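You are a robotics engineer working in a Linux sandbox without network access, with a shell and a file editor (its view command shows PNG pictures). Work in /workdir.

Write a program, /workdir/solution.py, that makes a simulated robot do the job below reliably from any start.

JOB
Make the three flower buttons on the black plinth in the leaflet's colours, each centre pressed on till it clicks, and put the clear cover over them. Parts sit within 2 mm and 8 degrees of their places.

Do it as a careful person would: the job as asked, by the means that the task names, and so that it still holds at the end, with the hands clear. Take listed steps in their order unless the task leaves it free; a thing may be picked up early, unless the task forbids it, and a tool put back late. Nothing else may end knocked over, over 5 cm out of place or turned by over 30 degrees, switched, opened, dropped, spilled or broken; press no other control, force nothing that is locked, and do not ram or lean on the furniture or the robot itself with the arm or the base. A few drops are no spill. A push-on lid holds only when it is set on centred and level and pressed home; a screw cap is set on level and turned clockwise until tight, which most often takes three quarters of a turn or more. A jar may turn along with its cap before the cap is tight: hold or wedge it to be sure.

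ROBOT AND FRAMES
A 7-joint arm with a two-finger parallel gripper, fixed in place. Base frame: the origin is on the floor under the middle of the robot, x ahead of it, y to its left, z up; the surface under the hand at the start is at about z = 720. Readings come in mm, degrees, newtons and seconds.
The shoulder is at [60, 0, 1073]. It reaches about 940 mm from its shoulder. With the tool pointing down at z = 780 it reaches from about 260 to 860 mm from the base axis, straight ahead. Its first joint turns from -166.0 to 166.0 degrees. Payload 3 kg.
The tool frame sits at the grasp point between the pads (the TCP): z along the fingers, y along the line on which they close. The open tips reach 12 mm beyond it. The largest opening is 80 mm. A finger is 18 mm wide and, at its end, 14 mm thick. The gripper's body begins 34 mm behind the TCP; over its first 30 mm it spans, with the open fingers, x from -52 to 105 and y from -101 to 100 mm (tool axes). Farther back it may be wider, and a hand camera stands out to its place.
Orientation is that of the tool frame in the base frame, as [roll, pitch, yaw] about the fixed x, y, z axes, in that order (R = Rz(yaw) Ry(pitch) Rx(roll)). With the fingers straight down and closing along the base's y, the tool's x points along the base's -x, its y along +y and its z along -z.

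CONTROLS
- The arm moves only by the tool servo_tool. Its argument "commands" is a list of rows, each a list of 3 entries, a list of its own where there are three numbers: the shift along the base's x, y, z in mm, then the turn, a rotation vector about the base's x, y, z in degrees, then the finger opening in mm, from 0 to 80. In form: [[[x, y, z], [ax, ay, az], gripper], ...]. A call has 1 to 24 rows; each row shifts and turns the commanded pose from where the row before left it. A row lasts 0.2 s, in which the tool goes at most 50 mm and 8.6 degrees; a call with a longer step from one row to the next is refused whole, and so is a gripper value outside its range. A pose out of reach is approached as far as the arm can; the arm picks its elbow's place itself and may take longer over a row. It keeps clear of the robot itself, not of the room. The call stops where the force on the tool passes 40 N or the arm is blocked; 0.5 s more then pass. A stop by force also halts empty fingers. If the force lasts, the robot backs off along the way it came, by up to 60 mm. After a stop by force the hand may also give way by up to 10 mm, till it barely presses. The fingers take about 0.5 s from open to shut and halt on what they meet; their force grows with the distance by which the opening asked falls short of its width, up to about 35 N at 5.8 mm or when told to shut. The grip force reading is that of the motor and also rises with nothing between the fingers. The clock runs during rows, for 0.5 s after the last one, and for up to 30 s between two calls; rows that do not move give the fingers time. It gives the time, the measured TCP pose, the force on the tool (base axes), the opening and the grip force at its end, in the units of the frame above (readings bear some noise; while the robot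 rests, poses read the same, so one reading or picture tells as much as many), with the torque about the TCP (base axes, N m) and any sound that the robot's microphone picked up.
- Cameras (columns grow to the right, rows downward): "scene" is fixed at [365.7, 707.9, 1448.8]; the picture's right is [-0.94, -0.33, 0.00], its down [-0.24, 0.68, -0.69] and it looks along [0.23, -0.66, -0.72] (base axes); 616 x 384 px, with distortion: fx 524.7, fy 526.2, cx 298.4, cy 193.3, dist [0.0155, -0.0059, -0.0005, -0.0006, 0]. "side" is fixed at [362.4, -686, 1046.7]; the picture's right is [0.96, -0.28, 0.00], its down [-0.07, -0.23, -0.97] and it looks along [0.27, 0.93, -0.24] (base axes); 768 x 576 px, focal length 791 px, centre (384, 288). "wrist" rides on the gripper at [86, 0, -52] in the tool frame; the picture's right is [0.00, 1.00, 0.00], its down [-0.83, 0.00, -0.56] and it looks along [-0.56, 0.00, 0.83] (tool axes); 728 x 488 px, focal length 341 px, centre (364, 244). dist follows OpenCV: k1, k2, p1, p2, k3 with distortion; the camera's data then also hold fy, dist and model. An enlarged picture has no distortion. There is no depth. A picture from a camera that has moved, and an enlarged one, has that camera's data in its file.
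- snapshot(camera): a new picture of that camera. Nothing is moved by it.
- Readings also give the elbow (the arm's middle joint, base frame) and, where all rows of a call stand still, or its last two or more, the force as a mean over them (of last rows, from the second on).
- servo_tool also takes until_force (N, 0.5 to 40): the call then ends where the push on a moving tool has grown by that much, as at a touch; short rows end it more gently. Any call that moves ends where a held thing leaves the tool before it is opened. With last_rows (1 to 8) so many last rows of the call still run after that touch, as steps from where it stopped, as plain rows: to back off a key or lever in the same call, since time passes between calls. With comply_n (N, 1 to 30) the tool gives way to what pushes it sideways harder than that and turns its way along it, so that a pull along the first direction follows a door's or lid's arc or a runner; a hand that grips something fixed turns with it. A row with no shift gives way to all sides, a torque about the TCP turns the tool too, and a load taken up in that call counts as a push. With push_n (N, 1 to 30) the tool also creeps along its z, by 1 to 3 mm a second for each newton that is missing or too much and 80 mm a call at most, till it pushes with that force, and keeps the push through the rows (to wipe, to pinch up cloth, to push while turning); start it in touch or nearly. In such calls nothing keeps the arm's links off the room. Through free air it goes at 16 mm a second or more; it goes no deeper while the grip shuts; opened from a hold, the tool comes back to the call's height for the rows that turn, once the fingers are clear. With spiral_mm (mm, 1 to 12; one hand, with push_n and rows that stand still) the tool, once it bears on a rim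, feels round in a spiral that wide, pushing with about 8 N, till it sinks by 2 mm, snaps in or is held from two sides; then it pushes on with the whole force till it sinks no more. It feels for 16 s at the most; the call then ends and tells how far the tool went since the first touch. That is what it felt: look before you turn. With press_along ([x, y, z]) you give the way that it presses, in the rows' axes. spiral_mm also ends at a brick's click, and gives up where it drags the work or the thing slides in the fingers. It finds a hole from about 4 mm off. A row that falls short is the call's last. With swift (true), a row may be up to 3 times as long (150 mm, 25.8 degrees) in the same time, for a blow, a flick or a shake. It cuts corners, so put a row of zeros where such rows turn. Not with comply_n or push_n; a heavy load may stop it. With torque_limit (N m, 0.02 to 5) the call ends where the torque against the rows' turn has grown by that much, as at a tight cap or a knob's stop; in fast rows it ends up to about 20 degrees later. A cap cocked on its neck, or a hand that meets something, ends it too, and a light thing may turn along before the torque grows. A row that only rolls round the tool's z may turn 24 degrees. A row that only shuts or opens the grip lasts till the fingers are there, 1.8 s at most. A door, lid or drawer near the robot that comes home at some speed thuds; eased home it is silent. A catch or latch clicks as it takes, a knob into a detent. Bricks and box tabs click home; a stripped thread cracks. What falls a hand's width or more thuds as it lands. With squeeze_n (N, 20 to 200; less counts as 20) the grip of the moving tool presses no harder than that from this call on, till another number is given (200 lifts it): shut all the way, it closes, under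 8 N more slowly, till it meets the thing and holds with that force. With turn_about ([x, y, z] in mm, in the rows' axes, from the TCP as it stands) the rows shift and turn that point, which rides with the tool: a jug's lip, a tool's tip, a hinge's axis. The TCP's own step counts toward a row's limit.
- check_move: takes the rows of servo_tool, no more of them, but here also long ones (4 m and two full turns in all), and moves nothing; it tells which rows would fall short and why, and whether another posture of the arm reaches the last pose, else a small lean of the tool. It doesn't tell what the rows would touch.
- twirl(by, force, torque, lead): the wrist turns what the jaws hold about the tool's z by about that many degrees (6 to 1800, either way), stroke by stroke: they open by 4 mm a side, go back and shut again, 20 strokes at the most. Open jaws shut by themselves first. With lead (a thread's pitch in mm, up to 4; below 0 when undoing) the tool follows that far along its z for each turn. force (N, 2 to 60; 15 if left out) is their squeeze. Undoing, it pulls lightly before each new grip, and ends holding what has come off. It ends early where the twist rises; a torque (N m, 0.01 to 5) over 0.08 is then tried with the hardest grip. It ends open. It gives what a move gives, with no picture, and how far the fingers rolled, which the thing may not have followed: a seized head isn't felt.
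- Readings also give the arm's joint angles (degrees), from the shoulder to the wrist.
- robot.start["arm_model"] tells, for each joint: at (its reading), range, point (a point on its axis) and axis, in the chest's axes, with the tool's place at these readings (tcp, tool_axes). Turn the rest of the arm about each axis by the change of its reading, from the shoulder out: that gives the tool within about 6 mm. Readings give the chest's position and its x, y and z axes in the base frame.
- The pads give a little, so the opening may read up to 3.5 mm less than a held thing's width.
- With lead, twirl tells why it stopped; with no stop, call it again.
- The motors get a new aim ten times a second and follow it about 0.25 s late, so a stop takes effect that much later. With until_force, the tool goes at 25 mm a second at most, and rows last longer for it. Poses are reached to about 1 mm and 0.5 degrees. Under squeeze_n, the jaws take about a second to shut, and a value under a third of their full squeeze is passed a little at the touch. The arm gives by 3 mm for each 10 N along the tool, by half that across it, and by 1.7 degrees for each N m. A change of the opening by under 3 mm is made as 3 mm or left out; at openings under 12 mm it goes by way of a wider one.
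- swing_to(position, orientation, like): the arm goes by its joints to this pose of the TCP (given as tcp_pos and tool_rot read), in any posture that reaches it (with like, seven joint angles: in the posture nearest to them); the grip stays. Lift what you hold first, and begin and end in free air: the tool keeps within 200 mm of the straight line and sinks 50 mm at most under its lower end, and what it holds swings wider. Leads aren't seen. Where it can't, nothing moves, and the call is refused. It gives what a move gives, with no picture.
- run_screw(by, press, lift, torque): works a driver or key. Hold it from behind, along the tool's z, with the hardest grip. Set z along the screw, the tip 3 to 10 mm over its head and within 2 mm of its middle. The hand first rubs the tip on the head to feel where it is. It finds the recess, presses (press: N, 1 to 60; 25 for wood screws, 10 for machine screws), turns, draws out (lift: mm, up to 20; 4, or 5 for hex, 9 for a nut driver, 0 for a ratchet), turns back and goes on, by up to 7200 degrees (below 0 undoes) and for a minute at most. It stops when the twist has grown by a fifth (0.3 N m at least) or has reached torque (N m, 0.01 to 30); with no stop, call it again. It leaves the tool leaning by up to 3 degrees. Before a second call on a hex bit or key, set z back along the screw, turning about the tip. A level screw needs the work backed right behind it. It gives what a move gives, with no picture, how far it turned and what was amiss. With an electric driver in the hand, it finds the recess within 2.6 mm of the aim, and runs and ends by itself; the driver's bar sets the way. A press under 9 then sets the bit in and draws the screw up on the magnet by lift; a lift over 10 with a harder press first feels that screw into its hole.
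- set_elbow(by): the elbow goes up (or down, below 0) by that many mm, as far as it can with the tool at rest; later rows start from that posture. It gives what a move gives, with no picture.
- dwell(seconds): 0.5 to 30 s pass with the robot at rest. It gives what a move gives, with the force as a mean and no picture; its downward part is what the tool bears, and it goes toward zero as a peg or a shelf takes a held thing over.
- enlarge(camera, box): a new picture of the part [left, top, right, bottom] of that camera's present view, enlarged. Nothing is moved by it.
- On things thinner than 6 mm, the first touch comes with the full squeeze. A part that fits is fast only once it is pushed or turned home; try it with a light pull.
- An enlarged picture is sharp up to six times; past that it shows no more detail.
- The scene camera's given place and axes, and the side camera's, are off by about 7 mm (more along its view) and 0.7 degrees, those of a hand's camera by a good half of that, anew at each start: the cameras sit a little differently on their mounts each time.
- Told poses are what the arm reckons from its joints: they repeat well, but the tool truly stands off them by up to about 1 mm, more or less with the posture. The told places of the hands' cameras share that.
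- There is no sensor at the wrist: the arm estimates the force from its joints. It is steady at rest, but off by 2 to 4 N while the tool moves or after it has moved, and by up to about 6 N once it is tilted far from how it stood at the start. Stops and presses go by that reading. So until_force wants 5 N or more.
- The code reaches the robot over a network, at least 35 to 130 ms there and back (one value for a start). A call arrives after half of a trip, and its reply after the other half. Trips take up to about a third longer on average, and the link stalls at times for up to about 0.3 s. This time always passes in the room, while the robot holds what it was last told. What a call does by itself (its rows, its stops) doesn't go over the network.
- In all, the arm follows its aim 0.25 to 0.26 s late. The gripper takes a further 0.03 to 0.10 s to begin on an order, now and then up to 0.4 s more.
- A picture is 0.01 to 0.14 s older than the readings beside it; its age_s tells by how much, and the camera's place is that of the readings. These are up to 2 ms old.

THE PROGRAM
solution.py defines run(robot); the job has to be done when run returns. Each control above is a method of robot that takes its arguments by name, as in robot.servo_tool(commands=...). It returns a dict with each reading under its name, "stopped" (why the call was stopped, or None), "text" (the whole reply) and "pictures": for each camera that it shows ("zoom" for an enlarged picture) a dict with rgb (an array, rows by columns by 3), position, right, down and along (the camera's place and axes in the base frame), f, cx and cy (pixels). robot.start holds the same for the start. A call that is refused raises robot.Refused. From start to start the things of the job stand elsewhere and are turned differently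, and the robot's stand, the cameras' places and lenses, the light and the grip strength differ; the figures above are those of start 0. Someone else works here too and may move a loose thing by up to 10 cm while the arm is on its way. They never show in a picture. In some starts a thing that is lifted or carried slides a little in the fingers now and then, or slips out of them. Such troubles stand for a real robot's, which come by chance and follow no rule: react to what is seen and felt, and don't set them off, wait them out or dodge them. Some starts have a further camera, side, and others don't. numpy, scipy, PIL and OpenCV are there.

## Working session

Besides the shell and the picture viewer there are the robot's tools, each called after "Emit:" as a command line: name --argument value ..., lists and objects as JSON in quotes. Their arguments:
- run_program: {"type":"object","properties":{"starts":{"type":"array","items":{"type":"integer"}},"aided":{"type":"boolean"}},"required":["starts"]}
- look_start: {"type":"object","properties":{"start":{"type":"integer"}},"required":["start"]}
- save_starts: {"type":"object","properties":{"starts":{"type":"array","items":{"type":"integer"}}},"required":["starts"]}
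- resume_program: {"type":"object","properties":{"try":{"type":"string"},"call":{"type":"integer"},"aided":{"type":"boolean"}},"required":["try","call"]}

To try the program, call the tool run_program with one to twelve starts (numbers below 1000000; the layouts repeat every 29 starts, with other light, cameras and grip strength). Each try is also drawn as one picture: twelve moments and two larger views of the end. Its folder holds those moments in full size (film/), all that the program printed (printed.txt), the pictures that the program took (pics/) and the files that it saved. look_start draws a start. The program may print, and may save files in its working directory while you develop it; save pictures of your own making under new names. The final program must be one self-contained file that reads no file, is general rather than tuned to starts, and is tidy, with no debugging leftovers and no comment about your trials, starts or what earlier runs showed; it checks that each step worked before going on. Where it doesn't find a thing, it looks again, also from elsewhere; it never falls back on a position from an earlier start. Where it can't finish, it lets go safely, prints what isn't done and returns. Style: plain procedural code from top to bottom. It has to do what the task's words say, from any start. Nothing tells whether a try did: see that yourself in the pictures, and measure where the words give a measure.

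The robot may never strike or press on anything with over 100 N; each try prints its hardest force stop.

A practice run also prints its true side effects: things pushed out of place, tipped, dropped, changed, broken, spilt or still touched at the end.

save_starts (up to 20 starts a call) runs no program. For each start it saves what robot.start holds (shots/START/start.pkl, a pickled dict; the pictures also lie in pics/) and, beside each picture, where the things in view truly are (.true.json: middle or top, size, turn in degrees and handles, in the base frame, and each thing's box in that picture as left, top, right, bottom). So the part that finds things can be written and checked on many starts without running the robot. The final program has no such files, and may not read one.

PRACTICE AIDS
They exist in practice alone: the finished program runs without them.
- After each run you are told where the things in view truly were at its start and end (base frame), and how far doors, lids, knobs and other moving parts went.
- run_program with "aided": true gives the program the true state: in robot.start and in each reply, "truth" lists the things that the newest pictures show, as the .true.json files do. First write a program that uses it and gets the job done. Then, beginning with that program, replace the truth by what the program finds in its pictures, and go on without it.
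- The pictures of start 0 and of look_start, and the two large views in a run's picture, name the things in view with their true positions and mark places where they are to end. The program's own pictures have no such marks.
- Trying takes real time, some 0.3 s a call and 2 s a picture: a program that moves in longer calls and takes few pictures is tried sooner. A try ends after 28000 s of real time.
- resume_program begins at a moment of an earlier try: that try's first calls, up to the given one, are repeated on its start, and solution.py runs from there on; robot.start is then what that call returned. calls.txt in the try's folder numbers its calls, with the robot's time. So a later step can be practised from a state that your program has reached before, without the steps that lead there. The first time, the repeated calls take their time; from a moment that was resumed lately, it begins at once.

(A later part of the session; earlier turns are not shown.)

```bash
cd /workdir/dev; cat p4_find.py
```

```text
# ---------------------------------------------------------------- maps of the table, one pixel to the mm

MAP = 900
RESTING = (3.0, 3.0, 0.4, 0.3, 0.3, 10.0)


def finger_mask(view):
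    """1 where the picture shows the room, 0 on the fingers, on a small load and at its border."""
    mask = np.pad(np.ones(np.subtract(view["rgb"].shape[:2], 6), np.float32), 3)
    solids = [box_points(low - 2.0, high + 2.0, 100.0) for low, high in finger_boxes(view["opening"])]
    for corners in solids + [view["load"]] * bool(0 < abs(view["load"]).max(initial=0) < 60):
        cv2.fillConvexPoly(mask, cv2.convexHull(project(view, apply(view["tool"], corners)).astype(np.int32)), 0.0)
    return mask


def top_view(views, z, kind=None):
    """The views laid on a level plane and averaged: their colours or, for a kind of thing, their edges."""
    points = np.stack(np.meshgrid(np.arange(MAP), np.arange(MAP), [z]), -1)[:, :, 0] + np.r_[state["corner"], 0]
    total, weights = 0.0, 1e-3
    for view in views:
        pixels = project(view, points).astype(np.float32)
        source = tones(view, kind) if kind else view["rgb"].astype(np.float32)
        flat, mask = (cv2.remap(image, pixels, None, cv2.INTER_LINEAR, borderMode=cv2.BORDER_REPLICATE)
                      for image in (source, finger_mask(view)))
        depth = np.maximum((points - view["pose"][:3, 3]) @ view["pose"][:3, 2], 50.0)
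        weight = (mask * view["f"] ** 2 * (view["pose"][2, 3] - z) / depth ** 3).astype(np.float32)[..., None]
        total = total + weight * (edge_field(flat, 1.0, 0.012) if kind else flat)
        weights = weights + weight
    return total / weights


def on_map(image, points):
    return sample(image, np.asarray(points)[..., :2] - state["corner"])


def outline_scores(field, edges, yaws):
    """For each place on the map: how well the outline agrees with the edges there at its best yaw, and that yaw."""
    spectrum = fft.rfft2(field, axes=(0, 1))
    scores, best = np.full((MAP, MAP), -1.0), np.zeros((MAP, MAP))
    for yaw in yaws:
        columns, rows = np.round(apply(turn(z=yaw), edges[:, :3])[:, :2]).astype(int).T
        template = np.zeros_like(field)
        np.add.at(template, (rows, columns), -doubled(apply(turn(z=yaw), edges[:, 3:6])) / len(edges))
        score = fft.irfft2((spectrum * fft.rfft2(template, axes=(0, 1)).conj()).sum(2), (MAP, MAP))
        best[score > scores] = yaw
        scores = np.maximum(scores, score)
    return scores, best


def peaks(scores, yaws, z, spacing, count):
    """The poses at the best local maxima that lie before the leaflet and within the arm's reach."""
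    rows, columns = np.nonzero(scores == cv2.dilate(scores, np.ones((2 * spacing + 1,) * 2, np.uint8)))
    places = np.c_[np.c_[columns, rows] + state["corner"], np.full(len(rows), z)]
    allowed = (leaflet_gaps(places) > 0.0) & (abs(np.hypot(*places[:, :2].T) - 630.0) < 330.0)
    allowed &= distance_transform_edt(state["colours"].sum(2) > 1.0)[rows, columns] > 20.0
    order = [index for index in np.argsort(-scores[rows, columns]) if allowed[index]][:count]
    return [shift(*places[index]) @ turn(z=yaws[rows[index], columns[index]]) for index in order]


def colours_at(views, points):
    """The colours in which the views show these points, as rows; the sharpest views come first."""
    ranked = sorted(views, key=lambda view: -pixels_per_mm(view, np.mean(points, 0)))
    return [sample(view["rgb"], project(view, points)).astype(float) for view in ranked if in_sight(view, points).all()]


# ---------------------------------------------------------------- finding the things

def leaflet_plane(points):
    """The leaning plane that holds most of these points: its origin at the foot, x sideways, z out of the paper."""
    options = []
    for yaw in bearing(state["middle"]) - 90.0 + np.arange(-45.0, 45.0, 0.25):
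        plane = shift(z=TABLE) @ turn(z=yaw) @ turn(x=90.0 - LEAFLET_LEAN)
        depths = np.sort(apply(inverse(plane), points)[:, 2])
        counts = np.searchsorted(depths, depths + 4.0) - np.arange(len(depths))
        first = np.argmax(counts)
        back = np.median(depths[first:first + counts[first]]) / np.cos(np.radians(LEAFLET_LEAN))
        options.append((counts[first], shift(*-back * direction(yaw + 90.0)) @ plane))
    return max(options, key=lambda option: option[0])


def find_leaflet(views, matches):
    """The leaflet's plane and, along its foot, the distance to the nearest paper; None if too little print is seen."""
    points, misses, sound = triangulate(views, matches, state["mount"])
    points = points[sound & (abs(misses) < 2.0) & (abs(points[:, 2] - TABLE - 150.0) < 125.0)]
    count, plane = leaflet_plane(points) if len(points) else (0, None)
    if count < 30:
        return None
    local = apply(inverse(plane), points)
    printed = local[abs(local[:, 2]) < 15.0, 0]
    sideways = np.arange(-1000.0, 1001.0)
    grid = apply(plane, np.stack(np.meshgrid(sideways, np.arange(8.0, 100.0, 8.0), [0.0]), -1).reshape(-1, 3))
    votes, seen = 0.0, 0.5
    for view in views:
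        pixels, visible = project(view, grid), in_sight(view, grid)
        upward = unit(project(view, grid + plane[:3, 1]) - pixels)
        votes = votes - visible * (sample(edge_field(tones(view, "leaflet"), 1.5, 0.03), pixels) * doubled(upward)).sum(1)
        seen = seen + visible
    upright = (votes / seen).reshape(-1, len(sideways)).mean(0)
    held = (abs(sideways[:, None] - printed) < LEAFLET_HALF).sum(1)
    middle = sideways[np.argmax((np.roll(upright, LEAFLET_HALF) + np.roll(upright, -LEAFLET_HALF)) * (held > 0.9 * held.max()))]
    # Another sheet may stand in the same row, so only a strip without print on each side counts as free.
    beyond = abs(sideways - middle) - LEAFLET_HALF
    others = np.r_[printed[abs(printed - middle) > LEAFLET_HALF + 60.0], np.inf]
    bare = (beyond > 0.0) & (beyond < 130.0) & (abs(sideways[:, None] - others).min(1) > 30.0)
    return {"pose": plane, "sideways": sideways, "bare": distance_transform_edt(bare)}


def brightness(colours):
    return np.log(np.sum(colours, -1) + 30.0)


def tint(colours):
    """Red against green and green against blue, as shares of the whole and measured from the table's."""
    return -np.diff(colours, axis=-1) / (np.sum(colours, -1, keepdims=True) + 30.0) - state["table tint"]


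def band_mean(image, inner, outer):
    radius = np.hypot(*np.mgrid[-outer:outer + 1, -outer:outer + 1])
    band = np.float32((radius >= inner) & (radius <= outer))
    return cv2.filter2D(image, -1, band / band.sum())


def band_spread(image, inner, outer):
    return np.sqrt(np.maximum(band_mean(image ** 2, inner, outer) - band_mean(image, inner, outer) ** 2, 0.0))


def round_about(image, pose, *radii):
    """A map's values on circles about a place."""
    return on_map(image, apply(pose, np.vstack([circle(radius, 0.0, 24)[:, :3] for radius in radii])))


def colourfulness(pose, *radii):
    return np.median(np.linalg.norm(tint(round_about(state["colours"], pose, *radii)), axis=1))


def roundness(field, radius):
    """For each place on the map, how well a circle near it agrees with the edges."""
    return cv2.dilate(outline_scores(field, circle(radius, 0.0, 60), [0.0])[0].astype(np.float32), np.ones((7, 7), np.uint8))


def find_backs(field):
    """Ivory discs that are brighter than the table round them: (score, pose), the best first."""
    light, hue = brightness(state["colours"]), np.linalg.norm(tint(state["colours"]) - IVORY, axis=2).astype(np.float32)
    rounds = roundness(field, DISC_RADIUS)
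    scores = band_mean(light, 4, 10) - band_mean(light, 13, 16) - 4.0 * np.maximum(band_mean(hue, 0, 10) - 0.04, 0.0)
    found = []
    for pose in peaks(scores * rounds, np.zeros_like(scores), TABLE + BACK_FOOT, 9, 40):
        disc, outside = round_about(state["colours"], pose, 7.0, 9.0), round_about(light, pose, 16.0)
        score = min(np.percentile(brightness(disc), 30) - np.percentile(outside, 60), 0.3) * on_map(rounds, pose[:3, 3])
        if np.linalg.norm(np.median(tint(disc), 0) - IVORY) < 0.06 and colourfulness(pose, 18.0) < 0.035:
            found.append((float(score), pose))
    return sorted((pair for pair in found if pair[0] > 0.04), key=lambda pair: -pair[0])


def find_centres(field, backs):
    """Small colourless spots full of reflections on the calm table: (score, pose), the best first."""
    light, hue = brightness(state["colours"]), np.linalg.norm(tint(state["colours"]), axis=2).astype(np.float32)
    for back in backs:
        cv2.circle(light, np.int32(back[:2, 3] - state["corner"]).tolist(), 14, float(np.median(round_about(light, back, 19.0))), -1)
    rounds = roundness(field, CENTRE_PROFILE[0][0] + 0.3)
    gleam = cv2.dilate(light, np.ones((7, 7), np.uint8)) - band_mean(light, 11, 16)
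    scores = band_mean(np.minimum(band_spread(light, 0, 8), gleam) - 2.0 * band_mean(hue, 0, 8), 0, 4) * band_mean(rounds, 0, 4)
    found = []
    for pose in peaks(scores, np.zeros_like(scores), TABLE, 7, 80):
        inside, outside = round_about(light, pose, 2.0, 4.0, 6.0), round_about(light, pose, 13.0, 16.0)
        level = np.median(outside)
        score = min(inside.std(), inside.max() - level) - np.percentile(abs(outside - level), 65)
        if colourfulness(pose, 3.0, 6.0) < 0.07 and colourfulness(pose, 14.0) < 0.035:
            found.append((float(score * on_map(rounds, pose[:3, 3])), pose))
    return sorted((pair for pair in found if pair[0] > 0.03), key=lambda pair: -pair[0])


def colour_of(views, kind, pose):
    """The name of a ring's colour, by its petals."""
    offset, radius = PETALS[kind]
    seen = colours_at(views, apply(pose, circle(offset + 0.2 * radius, 1.5, 5)[:, :3]))
    if not seen:
        return None
    hue = tint(np.median(np.vstack(seen[:3]), 0))
    if np.linalg.norm(hue) < 0.09:
        return "white"
    return min(HUES[kind], key=lambda name: abs(wrapped(bearing(hue) - HUES[kind][name])))


def find_rings(views, field, kind):
    scores, yaws = outline_scores(field, ring_outline(np.array([0, 0, 1000.0]), kind), np.arange(0, 72, 6))
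    poses = [fit(views, kind, pose, RESTING, (2.0, 1.5)) for pose in peaks(scores, yaws, TABLE + RING_ON_PEG, 12, 10)]
    return sorted(((agreement(views, kind, pose), pose) for pose in poses), key=lambda pair: -pair[0])


def label_side(views, pose):
    """Above 0 where the golden label is on the base's -y side, below 0 where it is on the other."""
    golden = []
    for side in (-1, 1):
        spots = apply(pose, line((-30, side * BASE[1], -16.5), (30, side * BASE[1], -16.5), 3.0)[:, :3])
        facing = [view for view in views if side * unit(view["pose"][:3, 3] - spots.mean(0)) @ pose[:3, 1] > 0.2]
        golden.append(max([np.median(tint(colours).sum(1)) - 0.11 for colours in colours_at(facing, spots)], default=0.0))
    return golden[0] - golden[1]


def find_plinths(views, field):
    edges = plinth_outline(np.array([0, 0, 1000.0]))
    scores, yaws = outline_scores(field, edges[abs(edges[:, 2]) + (abs(edges[:, 1]) < 7.0) * (abs(edges[:, 0]) < 80.0) > 0], np.arange(0, 360, 1.5))
    poses = [fit(views, "plinth", pose, RESTING, (2.0, 1.5)) for pose in peaks(scores, yaws, TABLE + PLINTH_TOP, 20, 8)]
    return sorted(((agreement(views, "plinth", pose), pose) for pose in poses), key=lambda pair: -pair[0])


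def find_covers(field):
    scores, yaws = outline_scores(field, rectangle(COVER[0] - 1.0, COVER[1] - 1.0, 0.0, 1.0), np.arange(0, 180, 1.5))
    poses = peaks(scores, yaws, TABLE + COVER[2], 12, 15)
    return [(float(on_map(scores.astype(np.float32), pose[:3, 3])), pose) for pose in poses if apart(pose, state["plinth"]) > 50.0]


# ---------------------------------------------------------------- the survey of the table

# Poses to look from: bearing against the table's middle, distance, height and heading against the bearing.
SWEEPS = (((-22, 470, 990, 0), (0, 470, 990, 0), (24, 470, 990, 0), (20, 690, 960, 0), (0, 690, 960, 0), (-20, 690, 960, 0)),
          ((-28, 500, 960, 20), (-5, 430, 960, -10), (28, 500, 960, -20), (26, 710, 930, -15), (9, 720, 930, 10),
           (-8, 720, 930, -10), (-26, 710, 930, 15)))


def sweep_poses():
    stops = [(bearing(state["middle"]) + turned, *rest) for turned, *rest in SWEEPS[state["sweeps"] % len(SWEEPS)]]
    return [tool_pose(radius * direction(angle) + [0, 0, z], angle + heading) for angle, radius, z, heading in stops]


def sweep():
    """Pictures of the whole table, each with the tool's reading; every other sweep takes them from elsewhere."""
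    views = []
    for pose in sweep_poses():
        while leaflet_gap(pose) < 20.0:
            pose = shift(*-10.0 * direction(bearing(pose[:3, 3]))) @ pose
        travel(pose, 80.0)
        views.append({**hand_view(state["robot"].snapshot(camera="wrist")["pictures"]["wrist"]), "read": state["tool"]})
    state["sweeps"] += 1
    return views


def calibrate():
    """Learn from a sweep, or from two if need be, how the camera sits and where the leaflet stands: the views."""
    views = []
    for _ in SWEEPS:
        views += sweep()
        offsets = [difference(state["camera"], inverse(view["read"]) @ view["told"]) for view in views]
        state["camera"] = nudged(state["camera"], np.mean(offsets, 0))
        matches = matched_rays(views)
        state["mount"], score = solve_mount(views, matches)
        for view in views:
            view.update(tool=view["told"] @ inverse(state["camera"]), pose=view["told"] @ state["mount"])
        state["leaflet"] = find_leaflet(views, matches)
        if score > 0.6 and state["leaflet"] is not None:
            break
    return views


def map_table(views):
    """Map the table's colours, and how much each place looks like something other than bare table."""
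    state["colours"], state["table tint"] = top_view(views, TABLE + 7.0), 0.0
    state["table tint"] = np.median(tint(state["colours"][250:-250, 250:-250]).reshape(-1, 2), 0)
    light = brightness(state["colours"])
    lighter = light - cv2.medianBlur(np.uint8(36.0 * light), 121) / 36.0
    odd = np.maximum(np.linalg.norm(tint(state["colours"]), axis=2) / 0.1, lighter / 0.5)
    state["clutter"] = cv2.GaussianBlur(np.float32(np.clip(1.5 * odd - 0.5, 0.0, 1.0)), (0, 0), 2.5)


def misses_at(kind, pose):
    """How often a thing of this kind was looked for there in vain."""
    return sum(kind == other and apart(pose, place) < 10.0 for other, place in state["misses"])


def likeliest(kind, found):
    """The poses of the finds, best first, without the parts already seated."""
    seated = [state["plinth"] @ on_plinth(*part) for part in built()] if kind != "plinth" else []
    ranked = sorted(found, key=lambda pair: -pair[0] * 0.6 ** misses_at(kind, pair[1]))
    return [pose for _, pose in ranked if all(apart(pose, part) > 22.0 for part in seated)]


def survey(views=None):
    """Look over the whole table for the plinth and for the parts that are still to be used."""
    views = views or sweep()
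    map_table(views)
    plinths = likeliest("plinth", find_plinths(views, top_view(views, TABLE + PLINTH_TOP + 2.0 * bool(built()), "plinth")))
    if plinths and not (state["plinth checked"] and agreement(views, "plinth", state["plinth"]) > 0.5):
        state.update({"plinth": plinths[0], "plinth checked": False})
    wanted = [step[:2] for step in STEPS[state["done"] + bool(len(state["load"])):]]
    field = top_view(views, TABLE + RING_ON_PEG, "large")
    found = {("back", None): likeliest("back", find_backs(top_view(views, TABLE + BACK_FOOT, "back")))[:wanted.count(("back", None))],
             ("cover", None): likeliest("cover", find_covers(top_view(views, TABLE + COVER[2], "cover")))}
    found["centre", None] = likeliest("centre", find_centres(top_view(views, TABLE + 5.0, "centre"), found["back", None]))
    for kind in {kind for kind, _ in wanted} & set(PETALS):
        for pose in likeliest(kind, find_rings(views, field, kind)):
            found.setdefault((kind, colour_of(views, kind, pose)), []).append(pose)
    state["things"] = [{"kind": kind, "colour": colour, "pose": found[kind, colour].pop(0)}
                       for kind, colour in wanted if found.get((kind, colour))]
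```

```bash
cd /workdir/dev; cat p5_job.py; cat debug.py; cat build.sh
```

```text
# ---------------------------------------------------------------- looking closely

LEAST_AGREEMENT = {"back": 0.55, "large": 0.5, "small": 0.5, "centre": 0.3, "cover": 0.4, "plinth": 0.45}
OTHER_SIDES = (0.0, 60.0, -50.0, 120.0)


def guesses_for(kind, pose):
    """The ways in which a thing at about this pose may lie."""
    place = shift(*pose[:3, 3])
    if kind in PETALS:
        return [place @ turn(z=yaw) for yaw in range(0, 72, 6)]
    if kind == "back":
        return [place] + [place @ turn(z=way) @ turn(y=TIPPED) for way in range(0, 360, 20)]
    return [place] if kind == "centre" else [pose @ turn(z=yaw) for yaw in range(-3, 4)]


def slack_for(pose):
    return (3.0, 3.0, 1.0, 8.0, 8.0, 8.0) if tilt_of(pose) > 10.0 else RESTING


def inspect(thing):
    """Look at the thing from above and fit it there: the views, or none if it is not in its place."""
    kind, pose = thing["kind"], thing["pose"]
    turned = OTHER_SIDES[misses_at(kind, pose) % len(OTHER_SIDES)]
    travel(viewpoint(pose[:3, 3], 130.0 if kind == "cover" else 85.0, 50.0, turned), 80.0)
    views = look_at(kind, pose, 16.0)
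    pose = best_fit(views, kind, guesses_for(kind, pose), 12.0 if kind == "centre" else 7.0, RESTING)[1]
    pose = fit(views, kind, pose, slack_for(pose), (0.8, 0.5, 0.4))
    if agreement(views, kind, pose) < LEAST_AGREEMENT[kind] or (kind in PETALS and colour_of(views, kind, pose) != thing["colour"]):
        return []
    thing["pose"] = pose
    return views


def locate(kind, colour):
    """Find a loose part of this kind, surveying the table anew where need be: the thing and close views of it."""
    for _ in range(6):
        thing = next((thing for thing in state["things"] if (thing["kind"], thing["colour"]) == (kind, colour)), None)
        if thing:
            views = inspect(thing)
            if views:
                return thing, views
            state["misses"].append((kind, thing["pose"]))
        survey()
    return None, []


def check_plinth():
    """Make sure of the plinth's place and, by its label, of which way round it stands."""
    for _ in range(5):
        if state["plinth checked"]:
            return True
        pose, views = state["plinth"], []
        for side in (-1, 1):
            spot = apply(pose, [0, side * 105.0, 0])
            travel(viewpoint(spot, 100.0, 86.0, bearing(-side * pose[:3, 1]) - bearing(spot)), 80.0)
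            views += look_at("plinth", pose, 10.0)
        pose = best_fit(views, "plinth", guesses_for("plinth", pose), 6.0, RESTING)[1]
        label = label_side(views, pose)
        if min((agreement([view], "plinth", pose) for view in views), default=0.0) > LEAST_AGREEMENT["plinth"] and abs(label) > 0.04:
            state.update({"plinth": pose @ turn(z=180.0 * (label < 0)), "plinth checked": True})
        else:
            state["misses"].append(("plinth", state["plinth"]))
            survey()
    return state["plinth checked"]


# ---------------------------------------------------------------- picking up

# Per kind: the width between the pads, the opening to come in with, and the fingertips' level in its frame.
GRIPS = {"back": (7.0, 15.0, 1.3), "large": (39.7, 50.0, -3.5), "small": (28.3, 38.0, -2.6),
         "centre": (15.0, 22.0, 1.3), "cover": (57.0, 70.0, -10.0)}
TIP_CORNERS = np.array([(x, y, z) for y in (-1, 1) for x, z in ((-9, 7), (-5, TIP), (5, TIP), (9, 7))], float)
HOVER = 32.0


def lowest_tip(tool, kind):
    return apply(tool, TIP_CORNERS * [1, GRIPS[kind][0] / 2, 1])[:, 2].min()


def grasp_pose(thing, heading, pitch):
    """The tool with its pads about the thing's axis and its lowest fingertip at the proper level."""
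    kind, pose = thing["kind"], thing["pose"]
    width, _, level = GRIPS[kind]
    if kind == "cover":
        heading += wrapped(bearing(pose[:3, 0]) - heading, 180.0)
    local = np.eye(4)
    local[:3, :3] = pose[:3, :3].T @ tool_pose((0, 0, 0), heading, pitch * direction(heading + 90.0))[:3, :3]
    local = local @ shift(12.0 * (kind == "cover"), 0, -8.0)
    if kind in PETALS:
        offset, radius = PETALS[kind]
        level -= 3.0 * np.sin(np.radians(abs(pitch)))
        local = local @ shift(y=np.sign(np.cos(np.radians(5 * bearing(local[:3, 1])))) * (offset + radius - width / 2))
    return pose @ shift(z=level - lowest_tip(local, kind)) @ local


def grasp_options(thing):
    yaw = bearing(thing["pose"][:3, 0])
    if thing["kind"] == "cover":
        return [(yaw, 0.0), (yaw + 180.0, 0.0)]
    headings = yaw + 18.0 + 36.0 * np.arange(10) if thing["kind"] in PETALS else np.arange(0.0, 360.0, 7.5)
    return [(heading, pitch) for heading in headings for pitch in np.arange(-35.0, 36.0, 5.0)]


def clutter_cost(tool, opening, thing):
    """A cost for low parts of the hand over anything but bare table."""
    cost = 0.0
    for points, weight in ((BODY_POINTS, 8.0), (finger_points(opening), 12.0 * (thing["kind"] in ("back", "centre")))):
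        points = apply(tool, points)
        low = np.clip((TABLE + 36.0 - points[:, 2]) / 15.0, 0.0, 1.0) * (np.hypot(*(points - thing["pose"][:3, 3])[:, :2].T) > 18.0)
        over = low * on_map(state["clutter"], points)
        cost += weight * (0.5 * over.max() + over.sum() / (low.sum() + 1.0))
    return cost


def plan_grasp(thing):
    """The best heading and pitch to take the thing with, or None."""
    opening, options = GRIPS[thing["kind"]][1], []
    for plan in grasp_options(thing):
        tool = grasp_pose(thing, *plan)
        askew = np.degrees(np.arcsin(abs(tool[:3, :2].T @ thing["pose"][:3, 2])))
        blocked = sum(apart(tool, other) < 25.0 and abs(wrapped(plan[0] - tool_angles(other)[0], 180.0)) < 20.0 for other in state["blocked"])
        options.append((awkwardness(tool) + askew[0] / 3.0 + askew[1] / 2.0 + 8.0 * blocked, plan, tool))
    best = (np.inf, None)
    for cost, plan, tool in sorted(options, key=lambda option: option[0]):
        if cost < best[0] and leaflet_gap(tool) > 5.0:
            gap = clearance(tool, opening, thing["pose"])
            cost += 2.0 * max(5.0 - gap, 0.0) + 30.0 * (gap < 0.5) + clutter_cost(tool, opening, thing)
            best = min(best, (cost, plan), key=lambda pair: pair[0])
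    return best[1]


def draw_nearer(thing):
    """Slide the cover toward the robot with the fingertips on its top, till the hand has room to take it."""
    pose = thing["pose"]
    inward = -np.sign(pose[:3, 1] @ pose[:3, 3]) * unit(pose[:3, 1] * [1, 1, 0])
    distance = 8.0 + next((d for d in range(5, 80, 5) if plan_grasp({**thing, "pose": shift(*d * inward) @ pose})), 80.0)
    options = []
    for heading, sign in ((bearing(-inward), -1.0), (bearing(inward), 1.0)):
        for pitch in np.arange(0.0, 26.0, 5.0):
            tool = tool_pose((0, 0, 0), heading, sign * pitch * direction(heading + 90.0))
            tool = shift(*pose[:3, 3] - [0, 0, lowest_tip(tool, "cover")] - apply(tool, [0, 0, TIP]) * [1, 1, 0]) @ tool
            options.append((awkwardness(tool) + pitch / 5.0 + 2.0 * max(10.0 - clearance(tool, 80.0, pose), 0.0), tool))
    cost, tool = min(options, key=lambda option: option[0])
    if np.isfinite(cost) and travel(shift(z=HOVER) @ tool, 80.0):
        if agreement(look_at("cover", pose), "cover", pose) > 0.15 and move(shift(z=5.0) @ tool, step=10.0) and lower(shift(z=-5.0) @ tool, 1.0) > 1.0:
            move(shift(*distance * inward) @ state["tool"], step=3.0, push_n=8.0, press_along=[0.0, 0.0, -1.0])
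            thing["pose"] = shift(*distance * inward) @ pose
        rise(HOVER)


def holding(kind):
    return GRIPS[kind][0] - 5.5 < state["opening"] < GRIPS[kind][0] + 3.5


def let_go(kind):
    set_grip(GRIPS[kind][0] + 7.0)
    state["load"] = NO_LOAD


def pick(thing, views):
    """Take the thing up: its pose in the tool frame, or None."""
    kind, plan = thing["kind"], plan_grasp(thing)
    if plan is None:
        if kind == "cover":
            draw_nearer(thing)
        return None
    if not travel(shift(z=HOVER) @ grasp_pose(thing, *plan), GRIPS[kind][1]):
        state["blocked"].append(grasp_pose(thing, *plan))
        return None
    close_views = look_at(kind, thing["pose"])
    pose = best_fit(close_views, kind, [thing["pose"]], 2.0, slack_for(thing["pose"]))[1]
    pose = fit(views + close_views, kind, pose, slack_for(pose), (0.8, 0.5, 0.4), thing["pose"])
    if agreement(close_views, kind, pose) < 0.6 * LEAST_AGREEMENT[kind]:
        return None
    thing["pose"] = pose
    tool = grasp_pose(thing, *plan)
    settle(shift(z=HOVER) @ tool, 0.5)
    if lower(tool, 5.0) > 1.2:
        state["blocked"].append(tool)
        rise(HOVER)
        return None
    set_grip(0.0)
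    held = inverse(state["tool"]) @ pose
    if holding(kind):
        state["load"] = apply(held, corners_of(kind))
        if rise(12.0, 4.0) and holding(kind):
            state["things"] = [other for other in state["things"] if other is not thing]
            return held
    let_go(kind)
    rise(HOVER)
    return None


# ---------------------------------------------------------------- setting down

# Per kind: how far over its seat it first meets its guide, and the height over the plinth of what lies under the fingers.
ENTRY = {"back": 7.0, "large": 11.0, "small": 8.0, "centre": 5.0, "cover": 6.0}
FLOOR = {"back": 2.0, "large": 0.0, "small": 5.0, "centre": 8.0, "cover": -6.0}
IN_HAND = {"back": (1.5, 0.5, 1.5, 1.0, 6.0, 1.0), "large": (2.0, 0.5, 2.0, 2.0, 5.0, 2.0), "small": (2.0, 0.5, 2.0, 2.0, 5.0, 2.0),
           "centre": (1.0, 0.5, 0.5, 0.3, 0.5, 0.3), "cover": (2.0, 0.3, 1.0, 0.2, 2.0, 0.2)}


def plan_seat(kind, held, seat):
    """Of the turns in which the part is rightly seated, the one that suits the hand best."""
    costs = {}
    for yaw in range(0, 360, {"large": 72, "small": 72, "cover": 180}.get(kind, 10)):
        goal = state["plinth"] @ on_plinth(kind, seat) @ turn(z=yaw)
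        tool = goal @ inverse(held)
        costs[yaw] = awkwardness(tool) + 2.0 * max(6.0 - clearance(tool, GRIPS[kind][0] + 7.0, goal), 0.0)
    return min(costs, key=costs.get)


def see_held(kind, held):
    """Look at the part in the fingers: its pose in the tool frame, or None if it is not seen there."""
    views = [from_tool(view) for view in look_at(kind, state["tool"] @ held, 8.0)]
    pitch = bearing(-held[2::-2, 2])
    guesses = [shift(*held[:3, 3]) @ turn(y=angle) @ shift(*-held[:3, 3]) @ held for angle in {0.0, -pitch / 2, -pitch}]
    pose = best_fit(views, kind, guesses if kind == "back" else [held], 4.0, IN_HAND[kind])[1]
    return pose if agreement(views, kind, pose) > 0.6 * LEAST_AGREEMENT[kind] else None


def see_seat(kind, seat):
    """Look at the plinth and the seat's post: the pose that the part is to take, or None if the plinth is gone."""
    views = look_at("plinth", state["plinth"], 2.0)
    pose = best_fit(views, "plinth", [state["plinth"]], 3.0, (2.0, 2.0, 0.4, 0.1, 0.1, 1.0))[1]
    if agreement(views, "plinth", pose) < LEAST_AGREEMENT["plinth"]:
        return None
    goal = pose @ on_plinth(kind, seat)
    if kind not in ("back", "cover"):
        post = pose @ on_plinth("back", seat)
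        views = look(apply(post, [[0, 0, 8.0]]), 12.0)
        found = best_fit(views, "post", [post], 1.0, (0.5, 0.5, 0.05, 0.1, 0.1, 0.1))[1]
        if agreement(views, "post", found) > 0.4:
            goal[:2, 3] = found[:2, 3]
    return goal


def press_home():
    """Push the centre down till it clicks, then take the push off again: whether it clicked."""
    clicks = state["clicks"]
    for _ in range(8):
        if state["force"][2] > (12.0 if state["clicks"] > clicks else 28.0) or not servo([np.array([0, 0, -1.5, 0, 0, 0])]):
            break
    return state["clicks"] > clicks


def insert(kind, goal, held, feeling):
    """Lower the part onto its seat: whether it went home."""
    tool = goal @ inverse(held)
    above = shift(z=ENTRY[kind] + 3.0) @ tool
    tool = shift(z=max(goal[2, 3] - SEATED[kind] + FLOOR[kind] + 0.7 - lowest_tip(tool, kind), 0.0)) @ tool
    if not move(above, step=10.0):
        return False
    settle(above, 0.25)
    clicks, short = state["clicks"], lower(tool)
    if short > 3.5 and feeling:
        servo([STILL] * 3, push_n=8.0, spiral_mm=3.0, press_along=[0.0, 0.0, -1.0])
        short = state["tool"][2, 3] - tool[2, 3]
    if kind == "centre":
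        return short < 4.5 and (press_home() or state["clicks"] > clicks)
    return short < 2.5


def sits_right(thing, goal):
    """Look at the part that was set down: whether it lies in its place."""
    kind = thing["kind"]
    views = look_at(kind, goal)
    turns = range(-36, 36, 6) if kind in PETALS else [0]
    pose = best_fit(views, kind, [goal @ turn(z=yaw) for yaw in turns], 3.0, (1.0, 1.0, 0.3, 1.0, 1.0, 5.0))[1]
    thing["pose"], miss = pose, difference(goal, pose)
    return (agreement(views, kind, pose) > 0.6 * LEAST_AGREEMENT[kind] and np.hypot(*miss[:2]) < 2.0
            and (kind not in PETALS or abs(miss[5]) < 6.0))


def put_back(thing, held):
    """Set the part down where it was taken."""
    tool = thing["pose"] @ inverse(held)
    if holding(thing["kind"]) and travel(shift(z=20.0) @ tool):
        lower(tool)
    let_go(thing["kind"])
    rise(HOVER)


def place(thing, held, seat):
    """Carry the part to its seat and set it there: whether it sits right."""
    kind, tries = thing["kind"], 0
    for _ in range(7):
        if not holding(kind) or not check_plinth():
            break
        spin = turn(z=plan_seat(kind, held, seat))
        hover = shift(z=ENTRY[kind] + (30.0 if kind == "cover" else 20.0)) @ state["plinth"] @ on_plinth(kind, seat) @ spin
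        if not travel(hover @ inverse(held)) or not holding(kind):
            continue
        goal = see_seat(kind, seat)
        if goal is None:
            state["plinth checked"] = False
            survey()
            continue
        seen = see_held(kind, held)
        held = held if seen is None else seen
        if insert(kind, goal @ spin, held, tries > 0):
            let_go(kind)
            rise(HOVER, 10.0, 2)
            if sits_right(thing, goal):
                return True
            state["things"].insert(0, thing)
            return False
        tries += 1
        rise(ENTRY[kind] + 10.0, 4.0)
    put_back(thing, held)
    survey()
    return False


# ---------------------------------------------------------------- the job

def begin(robot):
    """Take stock of the robot, learn how its hand camera sits and survey the table."""
    wrist, scene = (robot.start["pictures"][camera] for camera in ("wrist", "scene"))
    state.clear()
    state.update({"robot": robot, "clicks": 0, "grip": 80.0, "load": NO_LOAD, "mount": np.eye(4), "leaflet": None, "sweeps": 0,
                  "done": 0, "things": [], "misses": [], "blocked": [], "plinth checked": False})
    note(robot.start)
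    state["camera"] = inverse(state["tool"]) @ told_pose(wrist)
    state["lens"] = {"f": wrist["f"], "middle": np.array([wrist["cx"], wrist["cy"]]), "size": wrist["rgb"].shape[1::-1]}
    along = np.array(scene["along"])
    state["middle"] = scene["position"] + along * (TABLE - scene["position"][2]) / along[2]
    state["corner"] = np.round(state["middle"][:2]) - MAP // 2
    unwind(sweep_poses()[0])
    survey(calibrate())


def add_part(kind, colour, seat):
    """Do one step of the leaflet: whether it is done."""
    for _ in range(6):
        thing, views = locate(kind, colour) if check_plinth() else (None, [])
        if thing is None:
            return False
        held = pick(thing, views)
        if held is not None and place(thing, held, seat):
            return True
    return False


def run(robot):
    begin(robot)
    while state["done"] < len(STEPS) and add_part(*STEPS[state["done"]]):
        state["done"] += 1
    travel(viewpoint(520.0 * direction(bearing(state["tool"][:3, 3])), TABLE + 220.0, 0.0), 80.0)
    for kind, colour, seat in STEPS[state["done"]:]:
        print("Not done:", "the cover" if kind == "cover" else f"button {seat + 1}: {kind}" + (f" {colour} ring" if colour else ""))


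# ======== development logging
import time as _time
np.set_printoptions(precision=2, suppress=True, linewidth=200)
_log = {"calls": 0, "ims": [], "t": 0}
def _show(p): return None if p is None else '%s yaw %.1f tilt %.1f' % (p[:3, 3], bearing(p[:3, 0]), tilt_of(p))
def _say(*a):
    with open("log.txt", "a") as f: print('[%d %.0fs]' % (_log["calls"], _log["t"]), *a, file=f)
class _Spy:
    def __init__(s, r): s._r = r; s.start = r.start; s.Refused = r.Refused
    def __getattr__(s, n):
        def f(**k):
            out = getattr(s._r, n)(**k); _log["calls"] += 1; _log["t"] = out.get("t", _log["t"]) if isinstance(out, dict) else _log["t"]
            if isinstance(out, dict) and out.get("truth"): _log.setdefault("truths", []).append((_log["calls"], out["truth"]))
            if n == "servo_tool":
                lines = [l for l in out["text"].split("\n") if l.split(":")[0] not in ("t","tcp_pos","tool_rot","ft_force","moment","opening","finger_force","joint angles","elbow","chest position","chest axes","mean force") and not l.startswith("joints allow")]
                _say('   servo', len(k["commands"]), {a: b for a, b in k.items() if a != "commands"} or '', 'g%.0f' % k["commands"][-1][2], out["tcp_pos"], out["tool_rot"], 'F', out["ft_force"], 'o', out["opening"], *['!! ' + l for l in lines])
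            if n in ("swing_to", "check_move"): _say('   ' + n, out.get("tcp_pos"), out.get("joint angles"), out["text"][:100] if n == "check_move" else out["stopped"])
            return out
        return f
def _wrap(name, after):
    inner = globals()[name]
    def f(*a, **k):
        out = inner(*a, **k); after(out, *a, **k); return out
    globals()[name] = f
def _agreed(out, views, kind, pose):
    import sys
    who = sys._getframe(2).f_code.co_name
    if who == "<genexpr>": who = sys._getframe(3).f_code.co_name
    if who in ("<genexpr>", "<listcomp>", "best_fit", "find_rings", "find_plinths") or not views: return
    _say('agree', who, kind, '%.2f' % out, _show(pose), '| tool', _show(inverse(views[-1]["tool"]) @ pose), 'pic', views[-1].get("n"))
    _log.setdefault("fits", []).append((who, kind, out, pose, [v.get("n") for v in views]))
    im = views[-1]["rgb"].copy()
    for u in visible_outline(views[-1], kind, pose)[1]: cv2.circle(im, tuple(np.round(u * 16).astype(int).tolist()), 26, (0, 255, 0), -1, cv2.LINE_AA, 4)
    im = cv2.resize(im, (485, 325), interpolation=cv2.INTER_AREA)
    cv2.putText(im, '%d %s %s %.2f' % (_log["calls"], who, kind, out), (3, 34), 0, 0.5, (255, 255, 0), 1)
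    cv2.imwrite('fit_%04d_%d_%s_%s.jpg' % (_log["calls"], len(_log["ims"]), who, kind), im[:, :, ::-1]); _log["ims"].append(0)
def _viewed(out, picture):
    out["n"] = _log["calls"]
    _log.setdefault("views", {})[_log["calls"]] = {**{k: out[k] for k in ("told", "pose", "f", "middle", "tool", "opening", "load")}, "done": state["done"]}
def _surveyed(out, *a):
    _say('SURVEY plinth', _show(state.get("plinth")), state["plinth checked"], [(t["kind"][0] + (t["colour"] or "")[:1], *np.round(t["pose"][:2, 3]).astype(int).tolist()) for t in state["things"]])
    im = np.hstack([state["colours"].astype(np.uint8), np.uint8(state["clutter"][..., None] * [255, 255, 255])])
    for t in state["things"] + [{"kind": "plinth", "colour": "", "pose": state["plinth"]}]:
        c = np.int32(t["pose"][:2, 3] - state["corner"]).tolist(); cv2.circle(im, c, 24, (0, 255, 0), 1); cv2.putText(im, t["kind"] + (t["colour"] or ""), (c[0] + 24, c[1]), 0, 0.4, (255, 255, 0), 1)
    cv2.imwrite('map_%04d.jpg' % _log["calls"], im[:, :, ::-1])
_wrap("agreement", _agreed)
_wrap("hand_view", _viewed)
_wrap("survey", _surveyed)
_wrap("label_side", lambda out, *a: _say('label %.2f' % out))
_wrap("solve_mount", lambda out, v, m: _say('mount', difference(np.eye(4), out[0]), 'score %.2f' % out[1]))
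_wrap("plan_grasp", lambda out, t: _say('plan', t["kind"], _show(t["pose"]), out and np.array(out), out and 'gap %.1f reach %.1f clutter %.1f' % (clearance(grasp_pose(t, *out[:2]), GRIPS[t["kind"]][1], t["pose"]), spare_reach(grasp_pose(t, *out[:2])), clutter_cost(grasp_pose(t, *out[:2]), GRIPS[t["kind"]][1], t))))
_wrap("pick", lambda out, t, v: _say('PICK', t["kind"], t.get("colour"), _show(out)))
_wrap("insert", lambda out, k, g, h, f: _say('INSERT', k, out, 'off', (state["tool"] @ h)[:3, 3] - g[:3, 3], 'F', state["force"]))
_wrap("place", lambda out, t, h, s: _say('PLACE', t["kind"], t.get("colour"), s, out, 'in plinth', _show(inverse(state["plinth"]) @ t["pose"])))
_run = run
def run(robot):
    import pickle
    try:
        spy = _Spy(robot); _run(spy)
        if robot.start.get("truth"): _log["end"] = spy.snapshot(camera="scene").get("truth", []) + spy.snapshot(camera="wrist").get("truth", [])
    finally:
        _say('END done', state.get("done"), 'cpu %.0f' % _time.process_time())
        pickle.dump({"views": _log.get("views"), "truths": _log.get("truths"), "fits": _log.get("fits"), "end": _log.get("end"), **{k: state.get(k) for k in ("mount", "leaflet", "camera", "middle", "plinth")}}, open("log.pkl", "wb"))
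#!/bin/bash
cd /workdir/dev
case $1 in
 aided) cat p1_*.py p2_*.py p3_*.py aided.py p5_*.py debug.py > ../solution.py;;
 debug) cat p[1-5]_*.py debug.py > ../solution.py;;
 final) cat p[1-5]_*.py > ../solution.py;;
esac
[ -n "$2" ] && cat $2 >> ../solution.py
python3 -m py_compile ../solution.py && wc -l ../solution.py
```

```bash
cd /workdir/dev; cat lg.sh; cat sm.py; ls ../runs | tail -12; python3 sm.py 026
```

```text
#!/bin/bash
# lg.sh run from to [width]
awk -v a=$2 -v b=$3 '{c=substr($1,2)+0} c>=a && c<=b' /workdir/runs/$1/log.txt | sed -e 's/  */ /g' -e 's/, / /g' -e "s/{'until_force': 6.0}/UF/" -e 's/: the force on the tool changed by as much as was asked.*//' -e 's/agree //' -e 's/servo /s/' | cut -c1-${4:-170}
# compact summary of runs: sm.py 026 [more prefixes]
import sys,glob,re,pickle,numpy as np,os
def wrapped(a,p): return (a+p/2)%p-p/2
for pre in sys.argv[1:]:
  for d in sorted(glob.glob('/workdir/runs/%s*'%pre),key=lambda d:int(d.split('start')[1])):
    L=open(d+'/log.txt').read().split('\n'); n=int(d.split('start')[1]); ev=[]
    for l in L:
        m=re.match(r'\[(\d+) (\d+)s\] +(.*)',l)
        if not m: continue
        c,t,r=m.groups()
        if r.startswith('END'): end=r[4:]+' t'+t
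        elif 'left the tool' in r: ev.append(c+':SLIP')
        elif r.startswith('SURVEY') and int(c)>25: ev.append(c+':surv')
        elif r.startswith('PICK') and r.endswith('None'): ev.append(c+':pick-'+r.split()[1])
        elif r.startswith('INSERT') and 'False' in r: ev.append(c+':ins-'+r.split()[1])
        elif r.startswith('PLACE') and 'False' in r: ev.append(c+':place-'+r.split()[1])
        elif 'out of reach' in r: ev.append(c+':REACH')
        elif '!! stopped' in r and 'as much as was asked' not in r: ev.append(c+':STOP')
        elif '!! heard' in r and 'heard: snap' not in r: ev.append(c+':'+r.split('heard:')[1][:14].strip())
        elif r.startswith('agree draw_nearer'): ev.append(c+':draw')
        elif r.startswith('NOTE'): ev.append(c+':'+r.split()[1])
    s=''
    E=pickle.load(open(d+'/log.pkl','rb')).get('end')
    if E:
        E={(t['name'],*t['centre']):t for t in E}.values(); P=[t for t in E if 'plinth' in t['name']][0]; a=np.radians(P['yaw']); R=np.array([[np.cos(a),np.sin(a)],[-np.sin(a),np.cos(a)]]); bad=[]; k=0; worst=0
        for t in E:
            nm=t['name']; xy=R@(np.array(t['centre'][:2])-P['centre'][:2]); z=t['centre'][2]; y=t['yaw']-P['yaw']
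            if 'petal' in nm:
                x={'orange':-55,'white':-55,'pink':0,'yellow':0,'green':55,'red':55}[nm.split()[1]]; ye=abs(wrapped(y-36*('small' in nm),72)); zz=754 if 'small' in nm else 751
            elif 'button' in nm: x=55*np.clip(round(xy[0]/55),-1,1); ye=0; zz=761 if 'centre' in nm else 751
            elif 'cover' in nm: x=0; ye=abs(wrapped(y,180)); zz=757.5
            else: continue
            k+=1; worst=max(worst,ye)
            if np.hypot(xy[0]-x,xy[1])>2.3 or ye>6 or abs(z-zz)>1.1 or t.get('tilt',0)>5: bad.append('%s(%.0f,%.0f,%.0f y%.0f t%s)'%(nm.replace(' petal ring','').replace('button ',''),xy[0]-x,xy[1],z-zz,ye,t.get('tilt')))
        s=('OK%d y%.0f'%(k,worst) if not bad else 'BAD '+' '.join(bad[:3])+' +%d'%max(len(bad)-3,0))
    print('%s L%d %s snaps%d %s |'%(os.path.basename(d),n%29,end,sum('heard: snap' in l for l in L),s),' '.join(ev[:24]))
023_start325
023_start6
024_start0
025_start0
026_start30
026_start31
026_start32
026_start33
026_start34
026_start35
026_start36
026_start37
026_start30 L1 done 5 cpu 140 t592 snaps0 BAD small white(227,-206,-12 y32 t0) small yellow(171,-56,-12 y23 t0) large green(737,156,-733 y16 t90) +5 | 41:ins-back 53:STOP 56:place-back 86:ins-back 99:STOP 102:place-back 127:ins-back 138:STOP 212:SLIP 214:thud, thud 221:surv 235:surv 235:place-large 256:surv 270:surv 286:surv 300:surv 316:surv 330:surv
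026_start31 L2 done 13 cpu 161 t789 snaps3 OK13 y2 | 56:pick-back 73:surv 87:ins-back 103:STOP 331:surv 349:surv 365:surv 383:surv 399:surv 417:surv 434:surv 434:place-cover 452:surv 470:surv
026_start32 L3 done 13 cpu 47 t424 snaps3 OK13 y2 | 45:surv 175:ins-small 257:STOP 274:ins-centre 283:STOP
026_start33 L4 done 13 cpu 35 t461 snaps3 OK13 y2 | 73:ins-back 82:STOP 308:draw 312:pick-cover 331:place-cover 351:place-cover
026_start34 L5 done 13 cpu 33 t440 snaps3 OK13 y2 | 294:ins-centre 305:STOP 321:draw 325:pick-cover 349:place-cover
026_start35 L6 done 12 cpu 266 t1167 snaps3 BAD clear cover(193,0,-20 y84 t0) +0 | 295:draw 299:pick-cover 325:surv 342:surv 361:surv 378:surv 397:surv 414:surv 433:surv 433:place-cover 462:surv 481:surv 498:surv 517:surv 534:surv 554:surv 571:surv 571:place-cover 591:surv 609:surv 629:surv 647:surv 666:surv
026_start36 L7 done 5 cpu 123 t480 snaps0 BAD small white(277,44,-12 y2 t0) small yellow(121,153,-12 y19 t0) small red(117,99,-12 y36 t0) +4 | 72:ins-back 126:place-large 162:ins-large 179:surv 179:place-large 198:surv 212:surv 226:surv 242:surv 256:surv 270:surv
026_start37 L8 done 9 cpu 52 t422 snaps0 BAD clear cover(16,-119,-20 y17 t0) centre(-57,-131,-36 y0 t0) centre(-21,-84,-36 y0 t180) +1 | 39:ins-back 127:ins-large 150:pick-large 190:ins-small 218:ins-small 266:STOP 270:SLIP 286:surv 286:place-centre 294:pick-centre 302:pick-centre 305:STOP 305:pick-centre 314:pick-centre 327:pick-centre
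```

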